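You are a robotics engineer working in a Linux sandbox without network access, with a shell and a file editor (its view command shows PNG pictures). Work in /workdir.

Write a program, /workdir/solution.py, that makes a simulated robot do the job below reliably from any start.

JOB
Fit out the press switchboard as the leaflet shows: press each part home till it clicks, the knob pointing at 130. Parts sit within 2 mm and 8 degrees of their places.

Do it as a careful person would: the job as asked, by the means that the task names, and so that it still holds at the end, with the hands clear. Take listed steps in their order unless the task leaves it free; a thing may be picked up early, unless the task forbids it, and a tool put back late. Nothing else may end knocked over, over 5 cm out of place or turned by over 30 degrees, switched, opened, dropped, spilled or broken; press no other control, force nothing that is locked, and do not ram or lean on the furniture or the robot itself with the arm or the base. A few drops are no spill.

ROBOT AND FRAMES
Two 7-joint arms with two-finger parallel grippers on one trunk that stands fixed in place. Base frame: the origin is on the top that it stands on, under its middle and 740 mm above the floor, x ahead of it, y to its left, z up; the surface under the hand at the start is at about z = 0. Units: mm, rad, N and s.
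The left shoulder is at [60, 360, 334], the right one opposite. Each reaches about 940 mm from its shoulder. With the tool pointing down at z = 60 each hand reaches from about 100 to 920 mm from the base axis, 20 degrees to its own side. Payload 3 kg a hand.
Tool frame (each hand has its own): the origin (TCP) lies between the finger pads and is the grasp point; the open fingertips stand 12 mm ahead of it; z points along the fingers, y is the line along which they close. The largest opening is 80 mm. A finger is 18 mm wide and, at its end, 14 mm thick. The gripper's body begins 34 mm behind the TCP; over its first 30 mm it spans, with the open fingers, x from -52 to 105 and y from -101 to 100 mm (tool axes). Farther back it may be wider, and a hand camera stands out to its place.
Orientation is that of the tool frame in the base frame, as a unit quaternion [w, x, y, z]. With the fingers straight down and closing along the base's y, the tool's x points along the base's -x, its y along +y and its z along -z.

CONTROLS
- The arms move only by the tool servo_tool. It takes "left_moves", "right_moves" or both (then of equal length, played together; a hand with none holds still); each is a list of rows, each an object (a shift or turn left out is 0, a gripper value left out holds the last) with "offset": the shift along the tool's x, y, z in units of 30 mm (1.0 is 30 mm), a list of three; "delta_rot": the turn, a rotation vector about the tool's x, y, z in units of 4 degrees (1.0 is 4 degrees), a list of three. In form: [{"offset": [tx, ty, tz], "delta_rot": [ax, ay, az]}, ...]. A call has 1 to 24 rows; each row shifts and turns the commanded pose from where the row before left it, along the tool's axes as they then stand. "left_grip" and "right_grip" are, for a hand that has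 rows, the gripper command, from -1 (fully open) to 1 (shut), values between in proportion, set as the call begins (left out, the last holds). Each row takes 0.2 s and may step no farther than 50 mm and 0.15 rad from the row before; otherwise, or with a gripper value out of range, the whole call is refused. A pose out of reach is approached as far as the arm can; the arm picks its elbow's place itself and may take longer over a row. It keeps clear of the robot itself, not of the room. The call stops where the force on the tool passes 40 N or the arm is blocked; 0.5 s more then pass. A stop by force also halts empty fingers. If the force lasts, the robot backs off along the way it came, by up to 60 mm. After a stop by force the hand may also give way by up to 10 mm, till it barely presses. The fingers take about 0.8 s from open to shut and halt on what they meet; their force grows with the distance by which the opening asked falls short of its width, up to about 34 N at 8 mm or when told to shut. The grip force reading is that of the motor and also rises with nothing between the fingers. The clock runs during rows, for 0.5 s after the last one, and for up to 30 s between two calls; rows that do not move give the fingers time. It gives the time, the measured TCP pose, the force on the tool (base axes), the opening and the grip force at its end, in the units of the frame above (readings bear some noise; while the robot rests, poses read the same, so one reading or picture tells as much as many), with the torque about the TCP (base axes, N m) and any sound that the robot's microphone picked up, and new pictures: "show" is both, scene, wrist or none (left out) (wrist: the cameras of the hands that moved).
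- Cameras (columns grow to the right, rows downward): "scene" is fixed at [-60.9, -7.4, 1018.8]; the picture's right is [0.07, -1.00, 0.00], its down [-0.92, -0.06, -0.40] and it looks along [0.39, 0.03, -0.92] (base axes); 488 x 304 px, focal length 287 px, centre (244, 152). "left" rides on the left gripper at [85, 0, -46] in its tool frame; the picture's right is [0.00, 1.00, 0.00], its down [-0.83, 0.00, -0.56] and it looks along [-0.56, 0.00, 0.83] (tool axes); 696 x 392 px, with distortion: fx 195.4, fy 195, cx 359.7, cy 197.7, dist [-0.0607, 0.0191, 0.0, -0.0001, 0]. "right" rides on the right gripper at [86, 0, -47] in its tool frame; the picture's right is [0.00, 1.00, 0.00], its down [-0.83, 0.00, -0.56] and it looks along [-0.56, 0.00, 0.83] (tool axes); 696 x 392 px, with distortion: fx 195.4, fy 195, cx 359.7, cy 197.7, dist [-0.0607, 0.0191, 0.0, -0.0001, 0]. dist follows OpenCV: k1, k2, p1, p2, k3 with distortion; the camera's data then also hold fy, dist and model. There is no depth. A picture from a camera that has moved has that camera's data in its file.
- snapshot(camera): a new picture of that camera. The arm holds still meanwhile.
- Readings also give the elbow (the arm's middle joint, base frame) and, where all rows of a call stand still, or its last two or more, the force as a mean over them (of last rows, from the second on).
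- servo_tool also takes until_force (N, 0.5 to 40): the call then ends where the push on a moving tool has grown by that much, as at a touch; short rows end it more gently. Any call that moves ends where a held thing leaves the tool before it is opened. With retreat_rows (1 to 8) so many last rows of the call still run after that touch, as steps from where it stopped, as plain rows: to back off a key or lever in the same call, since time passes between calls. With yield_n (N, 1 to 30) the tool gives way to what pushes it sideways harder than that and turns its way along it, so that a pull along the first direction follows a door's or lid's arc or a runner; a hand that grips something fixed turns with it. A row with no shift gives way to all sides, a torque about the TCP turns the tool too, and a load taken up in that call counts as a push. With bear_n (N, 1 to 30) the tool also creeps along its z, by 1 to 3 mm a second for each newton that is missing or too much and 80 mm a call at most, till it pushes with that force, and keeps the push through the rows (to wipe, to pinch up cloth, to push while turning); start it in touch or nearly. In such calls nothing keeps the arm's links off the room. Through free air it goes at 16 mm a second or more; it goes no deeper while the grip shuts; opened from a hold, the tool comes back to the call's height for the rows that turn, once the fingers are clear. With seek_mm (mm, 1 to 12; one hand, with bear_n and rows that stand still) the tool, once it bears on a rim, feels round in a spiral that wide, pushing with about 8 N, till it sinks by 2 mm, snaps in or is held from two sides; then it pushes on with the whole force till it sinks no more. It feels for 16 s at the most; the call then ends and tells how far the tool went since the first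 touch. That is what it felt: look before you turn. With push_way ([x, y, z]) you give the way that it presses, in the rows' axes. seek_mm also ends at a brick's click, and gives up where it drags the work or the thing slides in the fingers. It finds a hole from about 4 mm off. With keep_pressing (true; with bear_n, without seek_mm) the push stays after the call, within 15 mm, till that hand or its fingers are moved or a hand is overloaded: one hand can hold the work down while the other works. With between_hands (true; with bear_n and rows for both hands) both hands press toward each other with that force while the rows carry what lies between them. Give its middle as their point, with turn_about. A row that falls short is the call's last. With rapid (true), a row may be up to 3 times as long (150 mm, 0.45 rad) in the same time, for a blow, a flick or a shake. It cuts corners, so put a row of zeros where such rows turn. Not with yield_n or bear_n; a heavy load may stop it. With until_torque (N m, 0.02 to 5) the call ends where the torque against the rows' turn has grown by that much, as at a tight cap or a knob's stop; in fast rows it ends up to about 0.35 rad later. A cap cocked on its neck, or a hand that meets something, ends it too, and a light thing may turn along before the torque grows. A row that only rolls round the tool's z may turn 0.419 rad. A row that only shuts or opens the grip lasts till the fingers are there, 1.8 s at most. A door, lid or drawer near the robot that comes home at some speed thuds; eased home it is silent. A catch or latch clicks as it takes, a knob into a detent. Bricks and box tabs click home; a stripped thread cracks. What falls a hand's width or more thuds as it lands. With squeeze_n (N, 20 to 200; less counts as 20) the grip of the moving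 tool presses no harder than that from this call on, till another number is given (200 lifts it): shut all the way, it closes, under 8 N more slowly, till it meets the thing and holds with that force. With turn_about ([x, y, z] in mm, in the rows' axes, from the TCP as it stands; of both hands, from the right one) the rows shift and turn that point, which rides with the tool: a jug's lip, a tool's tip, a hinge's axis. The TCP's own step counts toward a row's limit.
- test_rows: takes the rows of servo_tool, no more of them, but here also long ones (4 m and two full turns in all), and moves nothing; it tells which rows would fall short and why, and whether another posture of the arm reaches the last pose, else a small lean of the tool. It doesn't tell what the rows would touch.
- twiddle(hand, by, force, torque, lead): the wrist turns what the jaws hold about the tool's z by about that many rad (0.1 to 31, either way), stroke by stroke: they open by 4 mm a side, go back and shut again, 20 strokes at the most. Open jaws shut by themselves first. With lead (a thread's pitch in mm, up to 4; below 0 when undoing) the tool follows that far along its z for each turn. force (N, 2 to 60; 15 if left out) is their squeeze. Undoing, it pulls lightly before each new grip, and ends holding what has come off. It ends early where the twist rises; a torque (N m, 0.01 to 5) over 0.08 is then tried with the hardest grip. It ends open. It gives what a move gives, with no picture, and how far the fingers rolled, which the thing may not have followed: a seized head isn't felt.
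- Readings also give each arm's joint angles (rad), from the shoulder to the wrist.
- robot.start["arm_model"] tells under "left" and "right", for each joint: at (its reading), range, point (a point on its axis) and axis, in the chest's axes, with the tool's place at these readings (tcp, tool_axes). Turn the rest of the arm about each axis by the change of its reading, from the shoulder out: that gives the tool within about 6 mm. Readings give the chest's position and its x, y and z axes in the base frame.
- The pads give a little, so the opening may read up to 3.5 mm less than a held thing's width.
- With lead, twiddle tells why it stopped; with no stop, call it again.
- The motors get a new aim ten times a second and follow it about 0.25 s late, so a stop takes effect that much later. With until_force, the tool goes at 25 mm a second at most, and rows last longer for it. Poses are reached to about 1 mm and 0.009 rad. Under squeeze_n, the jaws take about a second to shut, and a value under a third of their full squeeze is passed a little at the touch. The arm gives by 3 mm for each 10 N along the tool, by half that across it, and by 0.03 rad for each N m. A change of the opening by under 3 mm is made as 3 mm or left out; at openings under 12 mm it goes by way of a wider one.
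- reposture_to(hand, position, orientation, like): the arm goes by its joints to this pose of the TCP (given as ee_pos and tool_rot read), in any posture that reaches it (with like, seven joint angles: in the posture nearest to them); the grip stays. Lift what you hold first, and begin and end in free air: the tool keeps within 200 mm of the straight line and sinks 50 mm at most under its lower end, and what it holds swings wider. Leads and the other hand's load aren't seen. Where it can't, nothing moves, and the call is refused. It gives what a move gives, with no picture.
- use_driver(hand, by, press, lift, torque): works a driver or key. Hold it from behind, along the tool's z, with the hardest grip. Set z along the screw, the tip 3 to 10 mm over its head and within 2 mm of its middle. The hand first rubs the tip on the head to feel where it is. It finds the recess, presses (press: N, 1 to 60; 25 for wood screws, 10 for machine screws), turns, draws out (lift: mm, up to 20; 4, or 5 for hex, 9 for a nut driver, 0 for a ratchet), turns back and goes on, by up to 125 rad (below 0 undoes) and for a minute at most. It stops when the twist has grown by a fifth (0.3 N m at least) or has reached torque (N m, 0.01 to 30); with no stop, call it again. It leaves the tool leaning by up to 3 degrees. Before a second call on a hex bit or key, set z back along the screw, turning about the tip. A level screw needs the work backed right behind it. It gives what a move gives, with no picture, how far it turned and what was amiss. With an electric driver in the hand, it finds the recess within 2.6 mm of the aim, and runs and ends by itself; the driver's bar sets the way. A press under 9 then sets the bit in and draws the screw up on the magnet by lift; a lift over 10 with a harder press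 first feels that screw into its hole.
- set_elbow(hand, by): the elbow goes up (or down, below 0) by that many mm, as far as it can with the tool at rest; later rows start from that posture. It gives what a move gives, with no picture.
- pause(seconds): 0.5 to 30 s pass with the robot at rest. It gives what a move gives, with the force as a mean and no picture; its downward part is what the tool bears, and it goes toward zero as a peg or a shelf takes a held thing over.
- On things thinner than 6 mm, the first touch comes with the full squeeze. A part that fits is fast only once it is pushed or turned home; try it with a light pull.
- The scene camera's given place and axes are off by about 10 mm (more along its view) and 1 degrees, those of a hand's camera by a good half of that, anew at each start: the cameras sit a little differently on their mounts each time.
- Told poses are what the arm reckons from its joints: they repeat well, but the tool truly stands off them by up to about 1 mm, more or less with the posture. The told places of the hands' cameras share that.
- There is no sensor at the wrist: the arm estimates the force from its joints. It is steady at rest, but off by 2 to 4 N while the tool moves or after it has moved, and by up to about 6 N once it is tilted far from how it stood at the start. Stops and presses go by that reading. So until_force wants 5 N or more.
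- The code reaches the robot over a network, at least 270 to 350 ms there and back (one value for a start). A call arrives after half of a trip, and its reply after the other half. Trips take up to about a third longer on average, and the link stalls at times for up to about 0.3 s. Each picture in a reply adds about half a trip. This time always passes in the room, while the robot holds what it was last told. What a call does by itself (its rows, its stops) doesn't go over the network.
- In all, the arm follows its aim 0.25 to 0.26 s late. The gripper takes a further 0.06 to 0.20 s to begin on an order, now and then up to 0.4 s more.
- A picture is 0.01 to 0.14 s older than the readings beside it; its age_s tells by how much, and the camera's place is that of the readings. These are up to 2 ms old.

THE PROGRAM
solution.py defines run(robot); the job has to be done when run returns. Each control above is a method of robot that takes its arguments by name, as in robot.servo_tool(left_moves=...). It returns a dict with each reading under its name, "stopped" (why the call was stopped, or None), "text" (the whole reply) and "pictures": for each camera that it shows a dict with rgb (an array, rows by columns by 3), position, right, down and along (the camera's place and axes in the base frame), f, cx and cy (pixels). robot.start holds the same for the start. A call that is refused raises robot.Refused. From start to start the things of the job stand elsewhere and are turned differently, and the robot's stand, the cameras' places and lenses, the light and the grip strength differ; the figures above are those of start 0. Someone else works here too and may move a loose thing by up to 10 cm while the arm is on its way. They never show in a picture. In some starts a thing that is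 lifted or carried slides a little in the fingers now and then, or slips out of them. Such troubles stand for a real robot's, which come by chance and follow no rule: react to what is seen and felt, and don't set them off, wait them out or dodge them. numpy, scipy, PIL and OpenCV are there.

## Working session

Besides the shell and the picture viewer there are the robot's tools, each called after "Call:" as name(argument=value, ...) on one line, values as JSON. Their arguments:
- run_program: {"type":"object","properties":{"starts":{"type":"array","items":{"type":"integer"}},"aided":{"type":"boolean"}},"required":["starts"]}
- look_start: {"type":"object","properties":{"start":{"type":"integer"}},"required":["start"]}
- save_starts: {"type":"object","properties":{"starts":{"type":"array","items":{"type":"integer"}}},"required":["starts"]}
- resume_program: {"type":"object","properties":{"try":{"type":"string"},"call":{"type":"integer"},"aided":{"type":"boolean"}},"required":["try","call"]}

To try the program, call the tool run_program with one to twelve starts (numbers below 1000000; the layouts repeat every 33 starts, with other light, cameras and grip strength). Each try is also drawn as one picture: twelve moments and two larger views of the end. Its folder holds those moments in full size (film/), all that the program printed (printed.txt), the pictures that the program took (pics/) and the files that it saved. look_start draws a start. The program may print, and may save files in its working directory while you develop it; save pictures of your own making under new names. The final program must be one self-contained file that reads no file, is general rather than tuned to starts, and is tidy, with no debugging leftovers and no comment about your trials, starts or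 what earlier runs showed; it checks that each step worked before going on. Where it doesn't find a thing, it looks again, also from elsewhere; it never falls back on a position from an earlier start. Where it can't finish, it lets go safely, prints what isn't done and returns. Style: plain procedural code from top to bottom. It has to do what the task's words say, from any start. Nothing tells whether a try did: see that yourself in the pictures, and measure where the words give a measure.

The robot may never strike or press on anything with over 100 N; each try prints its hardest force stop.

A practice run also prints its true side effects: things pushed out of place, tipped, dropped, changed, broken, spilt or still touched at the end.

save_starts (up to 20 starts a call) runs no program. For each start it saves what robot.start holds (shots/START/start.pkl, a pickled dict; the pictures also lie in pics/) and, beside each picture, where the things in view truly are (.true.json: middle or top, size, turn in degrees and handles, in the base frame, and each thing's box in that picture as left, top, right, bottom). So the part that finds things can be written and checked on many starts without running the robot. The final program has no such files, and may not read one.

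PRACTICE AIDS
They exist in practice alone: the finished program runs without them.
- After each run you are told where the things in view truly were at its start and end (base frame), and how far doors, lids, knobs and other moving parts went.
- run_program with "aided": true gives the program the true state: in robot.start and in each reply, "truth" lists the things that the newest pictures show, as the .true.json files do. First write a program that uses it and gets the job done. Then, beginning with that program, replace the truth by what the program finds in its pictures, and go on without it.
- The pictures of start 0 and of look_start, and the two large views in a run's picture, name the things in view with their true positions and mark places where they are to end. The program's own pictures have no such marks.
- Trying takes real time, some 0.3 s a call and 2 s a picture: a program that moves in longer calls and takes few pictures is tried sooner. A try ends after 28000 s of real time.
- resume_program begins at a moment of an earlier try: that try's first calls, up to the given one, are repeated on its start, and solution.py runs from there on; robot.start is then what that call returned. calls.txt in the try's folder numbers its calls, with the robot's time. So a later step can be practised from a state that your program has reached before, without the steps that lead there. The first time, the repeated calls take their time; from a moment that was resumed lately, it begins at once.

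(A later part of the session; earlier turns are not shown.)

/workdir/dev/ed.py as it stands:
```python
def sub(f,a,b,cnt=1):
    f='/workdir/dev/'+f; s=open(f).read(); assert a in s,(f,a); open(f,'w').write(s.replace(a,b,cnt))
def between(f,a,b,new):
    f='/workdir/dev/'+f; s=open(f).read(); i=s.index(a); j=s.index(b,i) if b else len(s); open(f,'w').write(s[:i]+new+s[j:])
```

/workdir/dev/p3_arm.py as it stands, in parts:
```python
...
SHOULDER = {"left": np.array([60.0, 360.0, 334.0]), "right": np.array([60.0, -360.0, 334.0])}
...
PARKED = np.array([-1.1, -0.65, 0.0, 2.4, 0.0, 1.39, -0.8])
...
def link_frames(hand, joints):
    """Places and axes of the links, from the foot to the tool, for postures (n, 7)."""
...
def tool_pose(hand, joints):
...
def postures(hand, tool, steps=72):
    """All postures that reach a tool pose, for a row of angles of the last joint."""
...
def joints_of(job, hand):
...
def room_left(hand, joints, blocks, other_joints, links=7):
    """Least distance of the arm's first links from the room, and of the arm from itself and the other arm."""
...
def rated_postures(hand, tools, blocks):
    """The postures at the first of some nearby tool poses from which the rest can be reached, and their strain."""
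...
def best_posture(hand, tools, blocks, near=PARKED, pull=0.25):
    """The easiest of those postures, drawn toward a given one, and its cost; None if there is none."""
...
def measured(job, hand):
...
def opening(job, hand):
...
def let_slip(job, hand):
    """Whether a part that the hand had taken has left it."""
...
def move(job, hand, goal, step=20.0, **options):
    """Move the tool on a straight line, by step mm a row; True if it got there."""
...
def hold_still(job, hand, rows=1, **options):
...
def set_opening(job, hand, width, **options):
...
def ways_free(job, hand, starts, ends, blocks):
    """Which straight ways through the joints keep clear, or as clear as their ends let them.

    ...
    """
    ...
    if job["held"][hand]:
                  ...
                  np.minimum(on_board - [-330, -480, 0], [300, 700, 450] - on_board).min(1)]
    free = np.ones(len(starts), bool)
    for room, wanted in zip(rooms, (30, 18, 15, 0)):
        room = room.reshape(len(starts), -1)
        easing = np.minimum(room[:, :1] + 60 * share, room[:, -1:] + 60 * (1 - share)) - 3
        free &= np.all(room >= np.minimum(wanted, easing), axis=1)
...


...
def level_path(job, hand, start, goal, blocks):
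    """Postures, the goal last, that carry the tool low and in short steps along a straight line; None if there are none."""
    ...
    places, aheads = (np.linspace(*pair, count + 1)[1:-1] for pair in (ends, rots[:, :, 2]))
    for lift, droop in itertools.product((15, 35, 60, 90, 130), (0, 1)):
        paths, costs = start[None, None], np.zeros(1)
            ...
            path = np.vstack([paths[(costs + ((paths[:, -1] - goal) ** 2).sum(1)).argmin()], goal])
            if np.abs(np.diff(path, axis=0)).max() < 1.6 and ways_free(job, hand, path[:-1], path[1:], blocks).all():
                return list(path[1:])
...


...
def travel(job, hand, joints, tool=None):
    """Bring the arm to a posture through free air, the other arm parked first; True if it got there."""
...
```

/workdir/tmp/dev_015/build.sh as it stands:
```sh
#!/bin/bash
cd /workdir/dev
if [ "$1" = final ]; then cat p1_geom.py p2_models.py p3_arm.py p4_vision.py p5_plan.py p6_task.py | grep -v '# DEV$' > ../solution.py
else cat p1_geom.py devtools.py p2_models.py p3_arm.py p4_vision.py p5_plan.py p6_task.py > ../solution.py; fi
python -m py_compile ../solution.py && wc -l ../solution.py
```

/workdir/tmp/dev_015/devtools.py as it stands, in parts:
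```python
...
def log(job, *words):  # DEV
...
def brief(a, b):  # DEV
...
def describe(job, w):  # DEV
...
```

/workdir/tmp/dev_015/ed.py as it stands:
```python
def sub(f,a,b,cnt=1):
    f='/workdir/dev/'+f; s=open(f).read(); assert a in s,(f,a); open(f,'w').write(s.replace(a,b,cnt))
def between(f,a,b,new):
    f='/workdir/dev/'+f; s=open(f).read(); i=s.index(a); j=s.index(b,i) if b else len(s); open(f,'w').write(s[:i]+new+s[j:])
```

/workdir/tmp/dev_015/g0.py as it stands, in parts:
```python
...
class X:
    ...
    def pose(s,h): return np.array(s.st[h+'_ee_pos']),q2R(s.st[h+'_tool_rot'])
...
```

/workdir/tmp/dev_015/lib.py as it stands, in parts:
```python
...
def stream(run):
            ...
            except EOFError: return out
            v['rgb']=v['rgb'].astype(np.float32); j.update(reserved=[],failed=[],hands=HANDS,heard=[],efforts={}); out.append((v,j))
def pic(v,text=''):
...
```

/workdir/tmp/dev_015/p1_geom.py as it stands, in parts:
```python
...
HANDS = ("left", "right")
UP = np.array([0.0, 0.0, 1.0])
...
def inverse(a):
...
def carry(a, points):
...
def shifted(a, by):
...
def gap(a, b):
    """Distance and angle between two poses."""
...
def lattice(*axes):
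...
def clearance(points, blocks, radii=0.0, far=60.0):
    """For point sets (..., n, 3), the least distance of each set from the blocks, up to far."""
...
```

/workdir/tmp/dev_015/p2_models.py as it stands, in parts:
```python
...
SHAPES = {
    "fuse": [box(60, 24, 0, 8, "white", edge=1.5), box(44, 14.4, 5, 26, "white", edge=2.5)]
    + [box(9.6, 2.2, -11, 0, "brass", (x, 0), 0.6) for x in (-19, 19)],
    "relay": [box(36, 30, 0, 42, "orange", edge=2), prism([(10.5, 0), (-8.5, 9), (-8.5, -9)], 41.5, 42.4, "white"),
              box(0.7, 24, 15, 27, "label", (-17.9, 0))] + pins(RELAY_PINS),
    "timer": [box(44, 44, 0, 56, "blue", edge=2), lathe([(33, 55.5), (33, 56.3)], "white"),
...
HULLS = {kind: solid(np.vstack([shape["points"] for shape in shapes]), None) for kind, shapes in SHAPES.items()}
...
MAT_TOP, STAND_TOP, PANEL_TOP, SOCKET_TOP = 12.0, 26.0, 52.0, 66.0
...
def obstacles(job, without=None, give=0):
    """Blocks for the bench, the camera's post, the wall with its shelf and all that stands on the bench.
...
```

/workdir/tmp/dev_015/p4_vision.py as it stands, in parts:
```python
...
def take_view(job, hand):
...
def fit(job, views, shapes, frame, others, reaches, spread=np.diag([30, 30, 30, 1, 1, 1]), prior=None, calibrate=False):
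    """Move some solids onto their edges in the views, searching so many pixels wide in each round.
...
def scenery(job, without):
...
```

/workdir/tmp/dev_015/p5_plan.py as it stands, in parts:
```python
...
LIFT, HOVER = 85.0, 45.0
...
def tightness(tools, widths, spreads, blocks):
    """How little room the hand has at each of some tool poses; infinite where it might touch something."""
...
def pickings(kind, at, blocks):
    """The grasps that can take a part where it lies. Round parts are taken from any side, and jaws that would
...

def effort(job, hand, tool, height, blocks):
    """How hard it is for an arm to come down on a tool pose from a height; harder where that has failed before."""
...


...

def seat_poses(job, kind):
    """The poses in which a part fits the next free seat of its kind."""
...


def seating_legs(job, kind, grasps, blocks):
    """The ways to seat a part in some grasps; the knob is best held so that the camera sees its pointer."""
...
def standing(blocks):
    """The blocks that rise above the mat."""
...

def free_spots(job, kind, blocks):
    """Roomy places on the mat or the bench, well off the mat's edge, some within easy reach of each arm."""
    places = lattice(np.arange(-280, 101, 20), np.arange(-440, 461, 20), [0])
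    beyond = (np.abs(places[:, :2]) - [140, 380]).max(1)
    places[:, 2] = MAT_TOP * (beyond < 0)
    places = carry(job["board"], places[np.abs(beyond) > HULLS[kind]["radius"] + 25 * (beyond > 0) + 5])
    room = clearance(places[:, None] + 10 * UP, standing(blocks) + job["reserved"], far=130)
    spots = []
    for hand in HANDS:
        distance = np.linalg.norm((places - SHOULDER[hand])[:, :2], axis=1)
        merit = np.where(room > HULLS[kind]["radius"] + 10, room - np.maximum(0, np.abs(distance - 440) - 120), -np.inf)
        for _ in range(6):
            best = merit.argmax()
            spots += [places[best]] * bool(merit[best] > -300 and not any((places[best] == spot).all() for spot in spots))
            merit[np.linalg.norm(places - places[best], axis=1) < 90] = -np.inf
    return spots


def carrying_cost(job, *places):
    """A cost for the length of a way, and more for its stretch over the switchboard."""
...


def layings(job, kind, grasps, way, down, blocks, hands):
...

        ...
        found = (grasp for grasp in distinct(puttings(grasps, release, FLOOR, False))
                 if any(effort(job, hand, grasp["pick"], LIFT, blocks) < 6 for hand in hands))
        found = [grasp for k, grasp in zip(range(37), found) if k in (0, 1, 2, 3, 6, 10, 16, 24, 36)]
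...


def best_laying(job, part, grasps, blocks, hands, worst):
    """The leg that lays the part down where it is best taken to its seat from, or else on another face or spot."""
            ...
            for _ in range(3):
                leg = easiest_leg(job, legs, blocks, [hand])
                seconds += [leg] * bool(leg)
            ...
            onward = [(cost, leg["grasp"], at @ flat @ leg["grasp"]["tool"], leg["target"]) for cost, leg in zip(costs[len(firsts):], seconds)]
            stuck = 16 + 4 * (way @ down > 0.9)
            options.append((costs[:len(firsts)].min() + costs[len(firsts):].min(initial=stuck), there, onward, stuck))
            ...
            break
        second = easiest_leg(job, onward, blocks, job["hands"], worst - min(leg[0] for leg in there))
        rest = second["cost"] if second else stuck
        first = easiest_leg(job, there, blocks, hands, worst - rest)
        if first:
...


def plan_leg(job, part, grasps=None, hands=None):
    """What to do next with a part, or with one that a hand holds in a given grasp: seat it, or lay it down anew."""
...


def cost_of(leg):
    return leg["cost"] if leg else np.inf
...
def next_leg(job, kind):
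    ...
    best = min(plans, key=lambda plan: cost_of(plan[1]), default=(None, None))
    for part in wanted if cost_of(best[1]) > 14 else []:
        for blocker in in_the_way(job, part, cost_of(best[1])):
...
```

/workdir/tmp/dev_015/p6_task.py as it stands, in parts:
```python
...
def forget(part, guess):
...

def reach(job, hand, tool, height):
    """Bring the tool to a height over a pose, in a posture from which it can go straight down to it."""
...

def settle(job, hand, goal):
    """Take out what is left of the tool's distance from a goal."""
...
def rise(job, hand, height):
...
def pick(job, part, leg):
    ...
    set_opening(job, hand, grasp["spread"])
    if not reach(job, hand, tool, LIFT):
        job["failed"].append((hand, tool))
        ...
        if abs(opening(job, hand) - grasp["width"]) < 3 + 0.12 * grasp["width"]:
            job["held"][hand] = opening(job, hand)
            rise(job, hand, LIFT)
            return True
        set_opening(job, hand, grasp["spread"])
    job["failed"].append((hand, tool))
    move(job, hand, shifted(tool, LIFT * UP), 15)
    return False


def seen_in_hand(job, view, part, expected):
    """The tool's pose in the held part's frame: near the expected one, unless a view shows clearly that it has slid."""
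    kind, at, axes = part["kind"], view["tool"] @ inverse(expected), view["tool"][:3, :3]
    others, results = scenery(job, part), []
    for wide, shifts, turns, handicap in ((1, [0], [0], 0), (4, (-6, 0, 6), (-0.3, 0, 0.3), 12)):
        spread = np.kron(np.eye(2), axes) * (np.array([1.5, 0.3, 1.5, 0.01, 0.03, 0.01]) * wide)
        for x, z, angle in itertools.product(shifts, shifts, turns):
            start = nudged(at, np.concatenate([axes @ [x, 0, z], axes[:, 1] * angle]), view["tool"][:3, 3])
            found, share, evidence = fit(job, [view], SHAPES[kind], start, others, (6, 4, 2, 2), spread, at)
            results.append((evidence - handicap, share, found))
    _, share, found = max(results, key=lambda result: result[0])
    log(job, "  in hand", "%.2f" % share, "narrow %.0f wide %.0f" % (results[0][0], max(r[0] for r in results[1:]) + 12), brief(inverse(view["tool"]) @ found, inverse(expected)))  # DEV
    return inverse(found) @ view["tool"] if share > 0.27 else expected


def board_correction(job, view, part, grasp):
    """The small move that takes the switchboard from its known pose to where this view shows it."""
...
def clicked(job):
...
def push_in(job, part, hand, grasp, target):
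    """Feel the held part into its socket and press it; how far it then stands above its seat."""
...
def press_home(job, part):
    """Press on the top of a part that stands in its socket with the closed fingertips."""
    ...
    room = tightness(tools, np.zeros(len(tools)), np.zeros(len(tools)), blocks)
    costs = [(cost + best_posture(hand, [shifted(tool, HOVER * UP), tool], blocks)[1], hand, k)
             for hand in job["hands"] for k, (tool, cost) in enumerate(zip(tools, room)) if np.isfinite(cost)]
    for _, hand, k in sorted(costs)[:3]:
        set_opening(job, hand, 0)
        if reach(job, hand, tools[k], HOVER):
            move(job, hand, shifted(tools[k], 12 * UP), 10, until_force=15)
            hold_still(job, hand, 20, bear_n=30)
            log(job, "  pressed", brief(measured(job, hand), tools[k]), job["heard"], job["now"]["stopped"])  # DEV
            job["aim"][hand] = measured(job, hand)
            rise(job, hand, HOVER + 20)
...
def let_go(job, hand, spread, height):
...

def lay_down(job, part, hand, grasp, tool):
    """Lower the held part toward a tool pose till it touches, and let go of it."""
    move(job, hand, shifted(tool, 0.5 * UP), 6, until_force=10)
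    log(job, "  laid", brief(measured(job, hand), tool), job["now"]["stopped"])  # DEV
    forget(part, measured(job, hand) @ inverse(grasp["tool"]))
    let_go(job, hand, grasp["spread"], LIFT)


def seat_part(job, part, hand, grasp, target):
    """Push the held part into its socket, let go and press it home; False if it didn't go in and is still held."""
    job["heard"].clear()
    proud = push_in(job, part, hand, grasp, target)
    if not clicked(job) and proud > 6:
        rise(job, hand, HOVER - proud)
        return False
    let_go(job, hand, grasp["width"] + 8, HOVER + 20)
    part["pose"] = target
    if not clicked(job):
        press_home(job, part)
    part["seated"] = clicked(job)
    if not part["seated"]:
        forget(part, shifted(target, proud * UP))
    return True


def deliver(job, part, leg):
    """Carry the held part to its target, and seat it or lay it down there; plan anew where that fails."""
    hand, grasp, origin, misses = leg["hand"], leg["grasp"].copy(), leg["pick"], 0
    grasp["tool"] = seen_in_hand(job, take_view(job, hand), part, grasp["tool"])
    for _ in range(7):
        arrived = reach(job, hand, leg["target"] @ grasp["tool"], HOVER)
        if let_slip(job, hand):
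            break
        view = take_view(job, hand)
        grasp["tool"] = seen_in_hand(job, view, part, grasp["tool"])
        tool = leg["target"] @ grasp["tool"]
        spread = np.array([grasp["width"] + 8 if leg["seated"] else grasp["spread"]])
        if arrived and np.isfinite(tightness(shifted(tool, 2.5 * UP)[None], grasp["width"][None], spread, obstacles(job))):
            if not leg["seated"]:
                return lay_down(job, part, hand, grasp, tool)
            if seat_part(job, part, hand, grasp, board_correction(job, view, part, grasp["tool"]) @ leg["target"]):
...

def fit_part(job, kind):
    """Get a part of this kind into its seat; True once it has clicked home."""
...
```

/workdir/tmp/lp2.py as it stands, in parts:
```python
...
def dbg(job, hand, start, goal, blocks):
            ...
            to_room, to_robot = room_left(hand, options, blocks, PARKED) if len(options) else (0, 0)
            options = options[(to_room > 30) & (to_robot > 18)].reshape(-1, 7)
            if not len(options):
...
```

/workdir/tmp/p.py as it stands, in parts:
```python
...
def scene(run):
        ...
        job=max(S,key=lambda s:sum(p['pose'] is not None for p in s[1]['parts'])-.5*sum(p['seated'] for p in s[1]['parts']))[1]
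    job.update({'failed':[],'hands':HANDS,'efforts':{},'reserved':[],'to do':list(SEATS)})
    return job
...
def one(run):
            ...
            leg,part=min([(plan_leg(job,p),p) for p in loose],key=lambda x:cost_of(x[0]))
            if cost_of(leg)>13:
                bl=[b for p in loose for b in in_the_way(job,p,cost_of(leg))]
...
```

```bash
cd /workdir/dev; python - <<'EOF'
from ed import *
sub('p3_arm.py','''    free = np.ones(len(starts), bool)
''','''    free, slope = np.ones(len(starts), bool), 20 * np.maximum(np.abs(ends - starts).max(1, keepdims=True) - 0.5, 0)
''')
sub('p3_arm.py','room[:, :1] + 60 * share, room[:, -1:] + 60 * (1 - share)) - 3','room[:, :1] + slope * share, room[:, -1:] + slope * (1 - share)) - 4')
sub('p3_arm.py','(15, 35, 60, 90, 130), (0, 1))','(15, 35, 60, 90, 130), (0, 0.5))')
sub('p3_arm.py','(to_room > 30) & (to_robot > 18)].reshape','(to_room > 25) & (to_robot > 15)].reshape')
sub('p3_arm.py','np.abs(np.diff(path, axis=0)).max() < 1.6','np.abs(np.diff(path, axis=0)).max() < 1.9')
EOF
cd ..; export OMP_NUM_THREADS=1 OPENBLAS_NUM_THREADS=1; python tmp/lp2.py;  python tmp/lp.py | tail -1
```

```text
t0 l q6 1.2 1.1 ['step 0.7 1111111', 'room -33 -7', 'step 0.9 1111110', 'step 1.5 0111111']
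12 l q6 0.4 -0.3 ['noIK', 'noIK', 'noIK', 'noIK']
16 r q6 0.8 -0.3 ['room 23 89', 'room 20 101', 'room 60 -23', 'room 60 13']
t4 l q6 -0.3 -0.3 ['room 59 9', 'room 59 5', 'noIK', 'noIK']
t4 l q6 1.1 0.2 ['room 60 7', 'noIK', 'step 1.5 1111110', 'room -52 -6']
t4 r q6 1.1 0.3 ['noIK', 'noIK', 'room 1 44', 'noIK']
t6 l q6 -0.5 0.6 ['room 51 -24', 'noIK', 'step 3.6 011111110', 'noIK']
t6 l q6 1.2 0.3 ['room 37 -4', 'noIK', 'room 60 2', 'room 60 -36']
t6 l q6 0.3 -0.4 ['step 1.3 110111', 'step 1.6 110111', 'noIK', 'room 23 -25']
t6 l q6 1.1 -0.3 ['noIK', 'step 4.5 1011010', 'room -22 -14', 'room 3 0']
t7 r q6 1.2 1.5 ['room 59 -25', 'noIK', 'noIK', 'noIK']
t7 r q6 0.4 -0.5 ['room 11 105', 'room 12 107', 'step 1.5 11110', 'step 1.5 11110']
t9 l q6 0.6 1.2 ['noIK', 'noIK', 'room 47 -22', 'noIK']
t9 l q6 0.5 0.8 ['noIK', 'noIK', 'noIK', 'noIK']
t9 l q6 0.4 1.0 ['step 1.0 011111', 'noIK', 'step 1.2 011111', 'room -46 -2']
30 97
```

```bash
cd /workdir/dev; python - <<'EOF'
from ed import *
between('p3_arm.py','def level_path(','            to_room, to_robot = room_left(hand, options','''def level_path(job, hand, start, goal, blocks):
    """Postures, the goal last, that carry the tool low and in short steps round the arm's foot; None if there are none."""
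    ends, rots = link_frames(hand, np.array([start, goal]))[-1]
    count = int(max(np.linalg.norm(ends[1] - ends[0]) / 110, np.abs(goal - start).max() / 0.55)) + 2
    first, last = (ends - SHOULDER[hand]) @ [1, 1j, 0]
    for lift, (bulge, droop) in itertools.product((15, 35, 60, 90, 130), ((0, 0), (0.25, 0), (0.25, 0.6))):
        paths, costs = start[None, None], np.zeros(1)
        for share in np.arange(1, count) / count:
            place = first * (last / first) ** share * (1 + bulge * np.sin(np.pi * share))
            place = SHOULDER[hand] * [1, 1, 0] + [place.real, place.imag, ends[:, 2].max() + lift]
            rot = tool_pose(hand, start + (goal - start) * share)[:3, :3]
            ahead = rots[0, :, 2] * (1 - share) + rots[1, :, 2] * share - droop * UP
            options = postures(hand, pose(place, Rotation.align_vectors([ahead], [rot[:, 2]])[0].as_matrix() @ rot))
''')
EOF
cd ..; export OMP_NUM_THREADS=1 OPENBLAS_NUM_THREADS=1; time python tmp/lp.py
```

```text
10 r [-1.8  0.3  1.1  2.7  2.6 -0.5 -2.8] [ 0.   0.2  0.5  2.7 -0.7  0.4 -0.8] [ 183. -522.  103.] [ 371. -139.   76.] turn 152
16 r [-0.3  0.2 -0.4  2.4  0.   0.8 -0.2] [ 0.8 -0.2 -1.8  2.8 -2.3 -0.2 -1.9] [ 409. -643.  117.] [ 315. -513.  119.] turn 151
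t4 l [-0.1 -0.1  0.8  2.9  0.   1.2 -0.1] [-1.7  0.1  2.   3.  -1.   0.7 -3.4] [195. 278. 115.] [304. 309.  75.] turn 140
t6 l [-1.  -0.   0.5  2.9 -2.6 -0.4  1. ] [ 0.6  0.5  0.2  2.6 -2.6 -0.5  0.2] [265. 376. 115.] [122. 139.  68.] turn 117
t6 l [-0.6  0.4  1.3  2.8  2.6 -0.5 -1.9] [-1.3  0.8  1.   2.4  2.7 -0.6 -1.6] [200. 243. 103.] [365. 413.  76.] turn 90
t6 l [-0.   0.2 -0.4  2.6  0.7  1.2  0.3] [-1.2  0.7  0.9  2.8 -2.1 -0.3  0.2] [372. 431. 113.] [317. 200. 125.] turn 165
t7 r [-1.   0.   0.1  2.7  0.3  0.6  0.7] [-0.6 -0.   0.3  2.8 -2.6 -0.3 -1. ] [ 290. -656.  116.] [ 319. -379.  120.] turn 57
14 97
real	0m7.493s
user	0m6.641s
sys	0m0.844s
```

```bash
cd /workdir/dev; python - <<'EOF'
from ed import *
between('p5_plan.py','def effort(','def seat_poses(','''def ways_down(job, hand, tool, height, blocks):
    """The postures from which an arm can come down on a tool pose from a height, and how hard that is in each."""
    key = hand, height, *(tool[:3] * [20, 20, 20, 0.1]).round().ravel()
    if key not in job["ways"]:
        failures = sum(arm == hand and np.all(np.less(gap(at, tool), (15, 0.3))) for arm, at in job["failed"])
        joints, costs = rated_postures(hand, [shifted(tool, height * UP), tool], blocks)
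        easy = costs < costs.min(initial=np.inf) + 5
        job["ways"][key] = joints[easy], costs[easy] / 2 + 4 * failures
    return job["ways"][key]


def easiest_leg(job, legs, blocks, hands, seated, worst=np.inf):
    """Of some (cost, grasp, pick, target), the one that an arm does most easily; None if there is none below worst."""
    best = None
    for (cost, grasp, pick, target), hand in itertools.product(sorted(legs, key=lambda leg: leg[0]), hands):
        if cost >= worst:
            break
        ends, end_costs = ways_down(job, hand, target @ grasp["tool"], HOVER if seated else LIFT, blocks)
        if cost + end_costs.min(initial=np.inf) >= worst:
            continue
        starts, start_costs = (ends, np.zeros(len(ends))) if pick is None else ways_down(job, hand, pick, LIFT, blocks)
        sweeps = np.linalg.norm((starts[:, None] - ends) * [0.7, 1, 0.7, 1, 1, 1, 0.5], axis=2)
        costs = cost + start_costs[:, None] + end_costs + 0.8 * np.maximum(0, sweeps - 1.5)
        if costs.min(initial=np.inf) < worst:
            worst, (i, j) = costs.min(), np.unravel_index(costs.argmin(), costs.shape)
            best = {"hand": hand, "grasp": grasp, "pick": pick, "target": target, "postures": (starts[i], ends[j]),
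                    "cost": worst, "seated": seated}
    return best


''')
sub('p5_plan.py','if any(effort(job, hand, grasp["pick"], LIFT, blocks) < 6 for hand in hands))','if any((ways_down(job, hand, grasp["pick"], LIFT, blocks)[1] < 6).any() for hand in hands))')
sub('p5_plan.py','easiest_leg(job, legs, blocks, [hand])','easiest_leg(job, legs, blocks, [hand], True)')
sub('p5_plan.py','easiest_leg(job, onward, blocks, job["hands"], worst','easiest_leg(job, onward, blocks, job["hands"], True, worst')
sub('p5_plan.py','easiest_leg(job, there, blocks, hands, worst','easiest_leg(job, there, blocks, hands, False, worst')
between('p5_plan.py','def plan_leg(','def cost_of(','''def plan_leg(job, part, grasps=None, hands=None, may_seat=True):
    """What to do next with a part, or with one that a hand holds in a given grasp: seat it, or lay it down anew."""
    blocks, hands, job["ways"] = obstacles(job, part), hands or job["hands"], {}
    for give in (0, 20, 45):
        if grasps is None or not len(grasps):
            grasps = pickings(part["kind"], part["pose"], obstacles(job, part, give))
    due = may_seat and part["kind"] == job["to do"][0][0]
    direct = easiest_leg(job, seating_legs(job, part["kind"], grasps, blocks), blocks, hands, True) if due else None
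    if cost_of(direct) < 7:
        return direct
    return best_laying(job, part, grasps, blocks, hands, cost_of(direct)) or direct


''')
between('p5_plan.py','def free_spots(','def carrying_cost(','''def free_spots(job, kind, blocks):
    """Roomy places on the mat or the bench, well off the mat's edge and the arms' feet, some in easy reach of each arm."""
    places = lattice(np.arange(-240, 101, 20), np.arange(-440, 461, 20), [0])
    beyond = (np.abs(places[:, :2]) - [140, 380]).max(1)
    places[:, 2] = MAT_TOP * (beyond < 0)
    places = carry(job["board"], places[np.abs(beyond) > HULLS[kind]["radius"] + 25 * (beyond > 0) + 5])
    room = clearance(places[:, None] + 10 * UP, standing(blocks) + job["reserved"], far=130)
    distances = [np.linalg.norm((places - SHOULDER[hand])[:, :2], axis=1) for hand in HANDS]
    usable, spots = (room > HULLS[kind]["radius"] + 10) & (np.minimum(*distances) > 245), []
    for distance in distances:
        merit = np.where(usable, room - np.maximum(0, np.abs(distance - 440) - 120), -np.inf)
        for _ in range(6):
            best = merit.argmax()
            spots += [places[best]] * bool(merit[best] > -300 and not any((places[best] == spot).all() for spot in spots))
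            merit[np.linalg.norm(places - places[best], axis=1) < 90] = -np.inf
    return spots


''')
sub('p5_plan.py','if cost_of(best[1]) > 14 else []','if cost_of(best[1]) > 9 else []')
sub('p5_plan.py','stuck = 16 + 4','stuck = 18 + 4')

between('p6_task.py','def reach(','def settle(','''def reach(job, hand, tool, height, posture):
    """Bring the tool to a height over a pose, in a posture from which it can go straight down to it."""
    above = shifted(tool, height * UP)
    if np.all(np.less(gap(job["aim"][hand], above), (40, 0.25))):
        return move(job, hand, above, 10, until_force=15)
    for near, pull in ((posture, 3), (joints_of(job, hand), 0.5), (PARKED, 0.25)):
        joints = best_posture(hand, [above, tool], obstacles(job), near, pull)[0]
        if joints is None or let_slip(job, hand):
            return False
        if travel(job, hand, joints, above):
            return True
    return False


''')
sub('p6_task.py','if not reach(job, hand, tool, LIFT):','if not reach(job, hand, tool, LIFT, leg["postures"][0]):')
sub('p6_task.py','''            job["held"][hand] = opening(job, hand)
            rise(job, hand, LIFT)
            return True
        set_opening(job, hand, grasp["spread"])
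''','''            job["held"][hand] = opening(job, hand)
            move(job, hand, shifted(tool, 14 * UP), 7, until_force=12)
            log(job, "  lifted", brief(measured(job, hand), tool), job["now"]["stopped"], job["now"][hand + "_force"])  # DEV
            if measured(job, hand)[2, 3] > tool[2, 3] + 11 and move(job, hand, shifted(tool, LIFT * UP), 15):
                return True
            job["held"][hand] = None
        set_opening(job, hand, grasp["spread"])
''')
between('p6_task.py','def seen_in_hand(','def board_correction(','''def seen_in_hand(job, view, part, expected):
    """The tool's pose in the held part's frame: the expected one, unless a view shows clearly that the part has slid."""
    shapes, at, axes = SHAPES[part["kind"]], view["tool"] @ inverse(expected), view["tool"][:3, :3]
    others, ways = scenery(job, part), np.kron(np.eye(2), axes)
    in_place = fit(job, [view], shapes, at, others, (3, 2, 2), ways * [0.7, 0.8, 0.7, 0.005, 0.01, 0.005])[1]
    slid = [fit(job, [view], shapes, shifted(at, axes @ shift), others, (6, 4, 2, 2), ways * [4, 0.8, 4, 0.005, 0.03, 0.005], at)
            for shift in lattice((-6, 0, 6), [0], (-6, 0, 6))]
    found, share, _ = max(slid, key=lambda result: result[2] - 0.1 * gap(result[0], at)[0] ** 2)
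    log(job, "  in hand", "%.2f %.2f" % (in_place, share), brief(inverse(view["tool"]) @ found, inverse(expected)), "SLID" * bool(share > max(in_place + 0.1, 0.36)))  # DEV
    return inverse(found) @ view["tool"] if share > max(in_place + 0.1, 0.36) else expected


''')
sub('p6_task.py','''    costs = [(cost + best_posture(hand, [shifted(tool, HOVER * UP), tool], blocks)[1], hand, k)
             for hand in job["hands"] for k, (tool, cost) in enumerate(zip(tools, room)) if np.isfinite(cost)]
    for _, hand, k in sorted(costs)[:3]:
        set_opening(job, hand, 0)
        if reach(job, hand, tools[k], HOVER):
            move(job, hand, shifted(tools[k], 12 * UP), 10, until_force=15)
            hold_still(job, hand, 20, bear_n=30)
            log(job, "  pressed", brief(measured(job, hand), tools[k]), job["heard"], job["now"]["stopped"])  # DEV
''','''    ways = [(hand, tool, cost, *best_posture(hand, [shifted(tool, HOVER * UP), tool], blocks, joints_of(job, hand)))
            for hand in job["hands"] for tool, cost in zip(tools, room) if np.isfinite(cost)]
    for hand, tool, _, joints, _ in sorted(ways, key=lambda way: way[2] + way[4])[:3]:
        set_opening(job, hand, 0)
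        if joints is not None and reach(job, hand, tool, HOVER, joints):
            move(job, hand, shifted(tool, 12 * UP), 10, until_force=15)
            hold_still(job, hand, 20, bear_n=30)
            log(job, "  pressed", brief(measured(job, hand), tool), job["heard"], job["now"]["stopped"])  # DEV
''')
between('p6_task.py','def lay_down(','def fit_part(','''def lay_down(job, part, hand, grasp, tool):
    """Lower the held part toward a tool pose till it touches, and let go of it."""
    if move(job, hand, shifted(tool, 35 * UP), 15, until_force=15):
        move(job, hand, shifted(tool, 0.5 * UP), 6, until_force=10)
    log(job, "  laid", brief(measured(job, hand), tool), job["now"]["stopped"])  # DEV
    forget(part, tool @ inverse(grasp["tool"]))
    let_go(job, hand, grasp["spread"], LIFT)


def seat_part(job, part, hand, grasp, seat):
    """Push the part that is held over its socket in, let go and press it home; False if it didn't go in."""
    for _ in range(2):
        view = take_view(job, hand)
        grasp["tool"] = seen_in_hand(job, view, part, grasp["tool"])
        tools, widths = shifted(seat @ grasp["tool"], 2.5 * UP)[None], grasp["width"][None]
        if not np.isfinite(tightness(tools, widths, widths + 8, obstacles(job))):
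            return False
        job["heard"].clear()
        target = board_correction(job, view, part, grasp["tool"]) @ seat
        proud = push_in(job, part, hand, grasp, target)
        if let_slip(job, hand):
            return False
        if clicked(job) or proud < 6:
            let_go(job, hand, grasp["width"] + 8, HOVER + 20)
            part["pose"] = target
            if not clicked(job):
                press_home(job, part)
            part["seated"] = clicked(job)
            if not part["seated"]:
                forget(part, shifted(target, proud * UP))
            return True
        rise(job, hand, HOVER - proud)
    return False


def deliver(job, part, leg):
    """Carry the held part to its target, and seat it or lay it down there; plan anew where that fails."""
    hand, grasp, first, may_seat = leg["hand"], leg["grasp"].copy(), leg, True
    for _ in range(5):
        tool = leg["target"] @ grasp["tool"]
        if not reach(job, hand, tool, HOVER if leg["seated"] else LIFT, leg["postures"][1]):
            job["failed"] += [(hand, tool)] * (not let_slip(job, hand))
        elif not leg["seated"]:
            return lay_down(job, part, hand, grasp, tool)
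        elif seat_part(job, part, hand, grasp, leg["target"]):
            return
        else:
            may_seat = False
        if let_slip(job, hand):
            break
        grasp["cost"], grasp["pick"] = 0, first["pick"]
        held = {**part, "pose": measured(job, hand) @ inverse(grasp["tool"])}
        leg = plan_leg(job, held, np.array([grasp]), [hand], may_seat)
        log(job, "replan", describe(job, leg))  # DEV
        if not leg:
            break
    back = not let_slip(job, hand) and reach(job, hand, first["pick"], LIFT, first["postures"][0])
    below = shifted(measured(job, hand), (5 - measured(job, hand)[2, 3]) * UP)
    log(job, "gave up", part["kind"], opening(job, hand), back, measured(job, hand)[:3, 3], job["heard"], job["now"]["stopped"])  # DEV
    if let_slip(job, hand):
        job["held"][hand] = None
        forget(part, shifted(below, 15 * UP) @ inverse(grasp["tool"]))
        rise(job, hand, max(0, 140 - measured(job, hand)[2, 3]))
    else:
        lay_down(job, part, hand, grasp, first["pick"] if back else below)


''')
EOF
sed -i 's/efforts={}/ways={}/' lib.py; sed -i "s/'efforts':{}/'ways':{}/; s/cost_of(leg)>13/cost_of(leg)>9/" ../tmp/p.py
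cd ..; dev/build.sh; export OMP_NUM_THREADS=1 OPENBLAS_NUM_THREADS=1; time python tmp/p.py 014_start0 015_start9 015_start12 015_start16 2>&1 | cut -c1-200
```

```text
1771 ../solution.py
0 hard fuse [-153 201] [ 0.3 -0.9 0.2] left w60 cost 21.3 b46>c36 az-30 lay [ 0. 340. 38.] [-0. -0. 1.] THEN none blockers ['timer']
0 timer [ 60 210] [ 0. 0. -1.] left w44 cost 1.6 b19>b20 az-60 lay [-220. -40. 11.] [-0. -0. -1.] THEN left w44 cost 0.4 c8>c8 az1
0 fuse [-153 201] [ 0.3 -0.9 0.2] right w60 cost 8.1 b20>b6 az-120 lay [-64. 334. 25.] [-0. -0.96 0.28] THEN left w44 cost 4.4 b50>c56 az90
0 hard red lamp [-174 -246] [0. 0. 1.] right w21 cost 10.4 b44>c31 az-44 lay [ 42. -442. 13.] [-0.26 0.93 0.26] THEN right w21 cost 4.4 b38>c56 az-146 blockers []
0 red lamp [-174 -246] [0. 0. 1.] right w21 cost 10.4 b44>c31 az-44 lay [ 42. -442. 13.] [-0.26 0.93 0.26] THEN right w21 cost 4.4 b38>c56 az-146
0 red lamp [ 40 -440] [-0.3 0.9 0.3] right w21 cost 5.7 c19>c30 az-44 lay [ 43. -442. 11.] [-0.27 0.96 0.07] THEN right w21 cost 4.4 b38>c56 az-146
0 done 53s
9 fuse [-159 38] [-0.3 -0.9 0.2] right w60 cost 8.9 c15>c2 az-0 lay [-227. 20. 13.] [-0. -0.96 0.28] THEN left w44 cost 7.1 b38>c68 az90
9 hard fuse [-153 170] [ 0. -1. 0.3] right w60 cost 22.2 c26>b48 az60 lay [-220. -80. 26.] [-0. -0. 1.] THEN none blockers ['timer']
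9 timer [ 60 210] [ 0. 0. -1.] left w44 cost 1.9 b8>b8 az-90 lay [-220. -180. 11.] [-0. -0. -1.] THEN left w44 cost 0.5 b0>b0 az-89
9 hard fuse [-153 170] [ 0. -1. 0.3] right w60 cost 10.2 c14>c14 az-0 lay [ 27. -320. 25.] [-0. -0.96 0.28] THEN left w44 cost 6.5 c26>b80 az90 blockers []
9 fuse [-153 170] [ 0. -1. 0.3] right w60 cost 10.2 c14>c14 az-0 lay [ 27. -320. 25.] [-0. -0.96 0.28] THEN left w44 cost 6.5 c26>b80 az90
9 red lamp [-221 -278] [0.6 0.8 0.1] left w21 cost 7.5 c14>c14 az-70 lay [-199. -203. 11.] [0.64 0.76 0.07] THEN right w21 cost 5.0 c26>b68 az-166
9 done 46s
12 hard fuse [ 64 372] [ 0. -1. 0.3] left w60 cost 9.7 c10>c10 az-0 lay [-247. -200. 13.] [-0. -0.96 0.28] THEN left w44 cost 5.3 b42>c64 az90 blockers ['timer']
12 timer [-30 377] [0. 1. 0.] left w44 cost 3.8 b46>c44 az30 lay [ 20. -260. 23.] [-0. -0. -1.] THEN left w44 cost 0.5 b0>c0 az-18
12 hard fuse [-165 -103] [0. 0. 1.] left w60 cost 11.0 c4>b60 az-90 lay [ -0. 333. 29.] [-0. -0.9 0.44] THEN left w44 cost 4.5 b50>c56 az90 blockers []
12 fuse [-165 -103] [0. 0. 1.] left w60 cost 11.0 c4>b60 az-90 lay [ -0. 333. 29.] [-0. -0.9 0.44] THEN left w44 cost 4.5 b50>c56 az90
12 green lamp [-117 -300] [ 1. -0.1 0.1] left w21 cost 6.3 c6>c6 az146 lay [ -3. -238. 23.] [ 1. -0.06 0.07] THEN right w21 cost 4.5 c30>b64 az177
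12 cover [ 60 -185] [ 0. 0. -1.] left w29 cost 1.5 c4>c4 az-30 lay [ 40. -240. 12.] [-0. -0. -1.] THEN left w59 cost 0.6 b0>b0 az-18
12 done 43s
16 hard fuse [ 48 345] [ 0. -1. 0.3] right w26 cost 9.1 b8>b8 az30 lay [ 4. 333. 24.] [-0. -1. -0.] THEN right w44 cost 4.0 b50>c56 az90 blockers []
16 fuse [ 48 345] [ 0. -1. 0.3] right w26 cost 9.1 b8>b8 az30 lay [ 4. 333. 24.] [-0. -1. -0.] THEN right w44 cost 4.0 b50>c56 az90
16 relay [-156 166] [-0.2 1. 0.2] left w53 cost 7.8 c17>c24 az30 lay [ 8. 326. 27.] [-0. 1. -0.] THEN right w36 cost 2.2 b50>c40 az-90
16 knob [-161 -369] [ 0.3 -1. 0. ] right w32 cost 6.6 b58>c32 az-43 lay [ 20. -340. 12.] [-0. -0. -1.] THEN right w32 cost 2.0 b20>b20 az-0
16 cover [ 101 -242] [ 0. 0. -1.] right w29 cost 1.7 c0>b0 az-180 lay [ 40. -320. 12.] [-0. -0. -1.] THEN right w59 cost 1.2 b4>b4 az-1
16 done 26s
real	1m30.015s
user	2m40.503s
sys	0m6.886s
```

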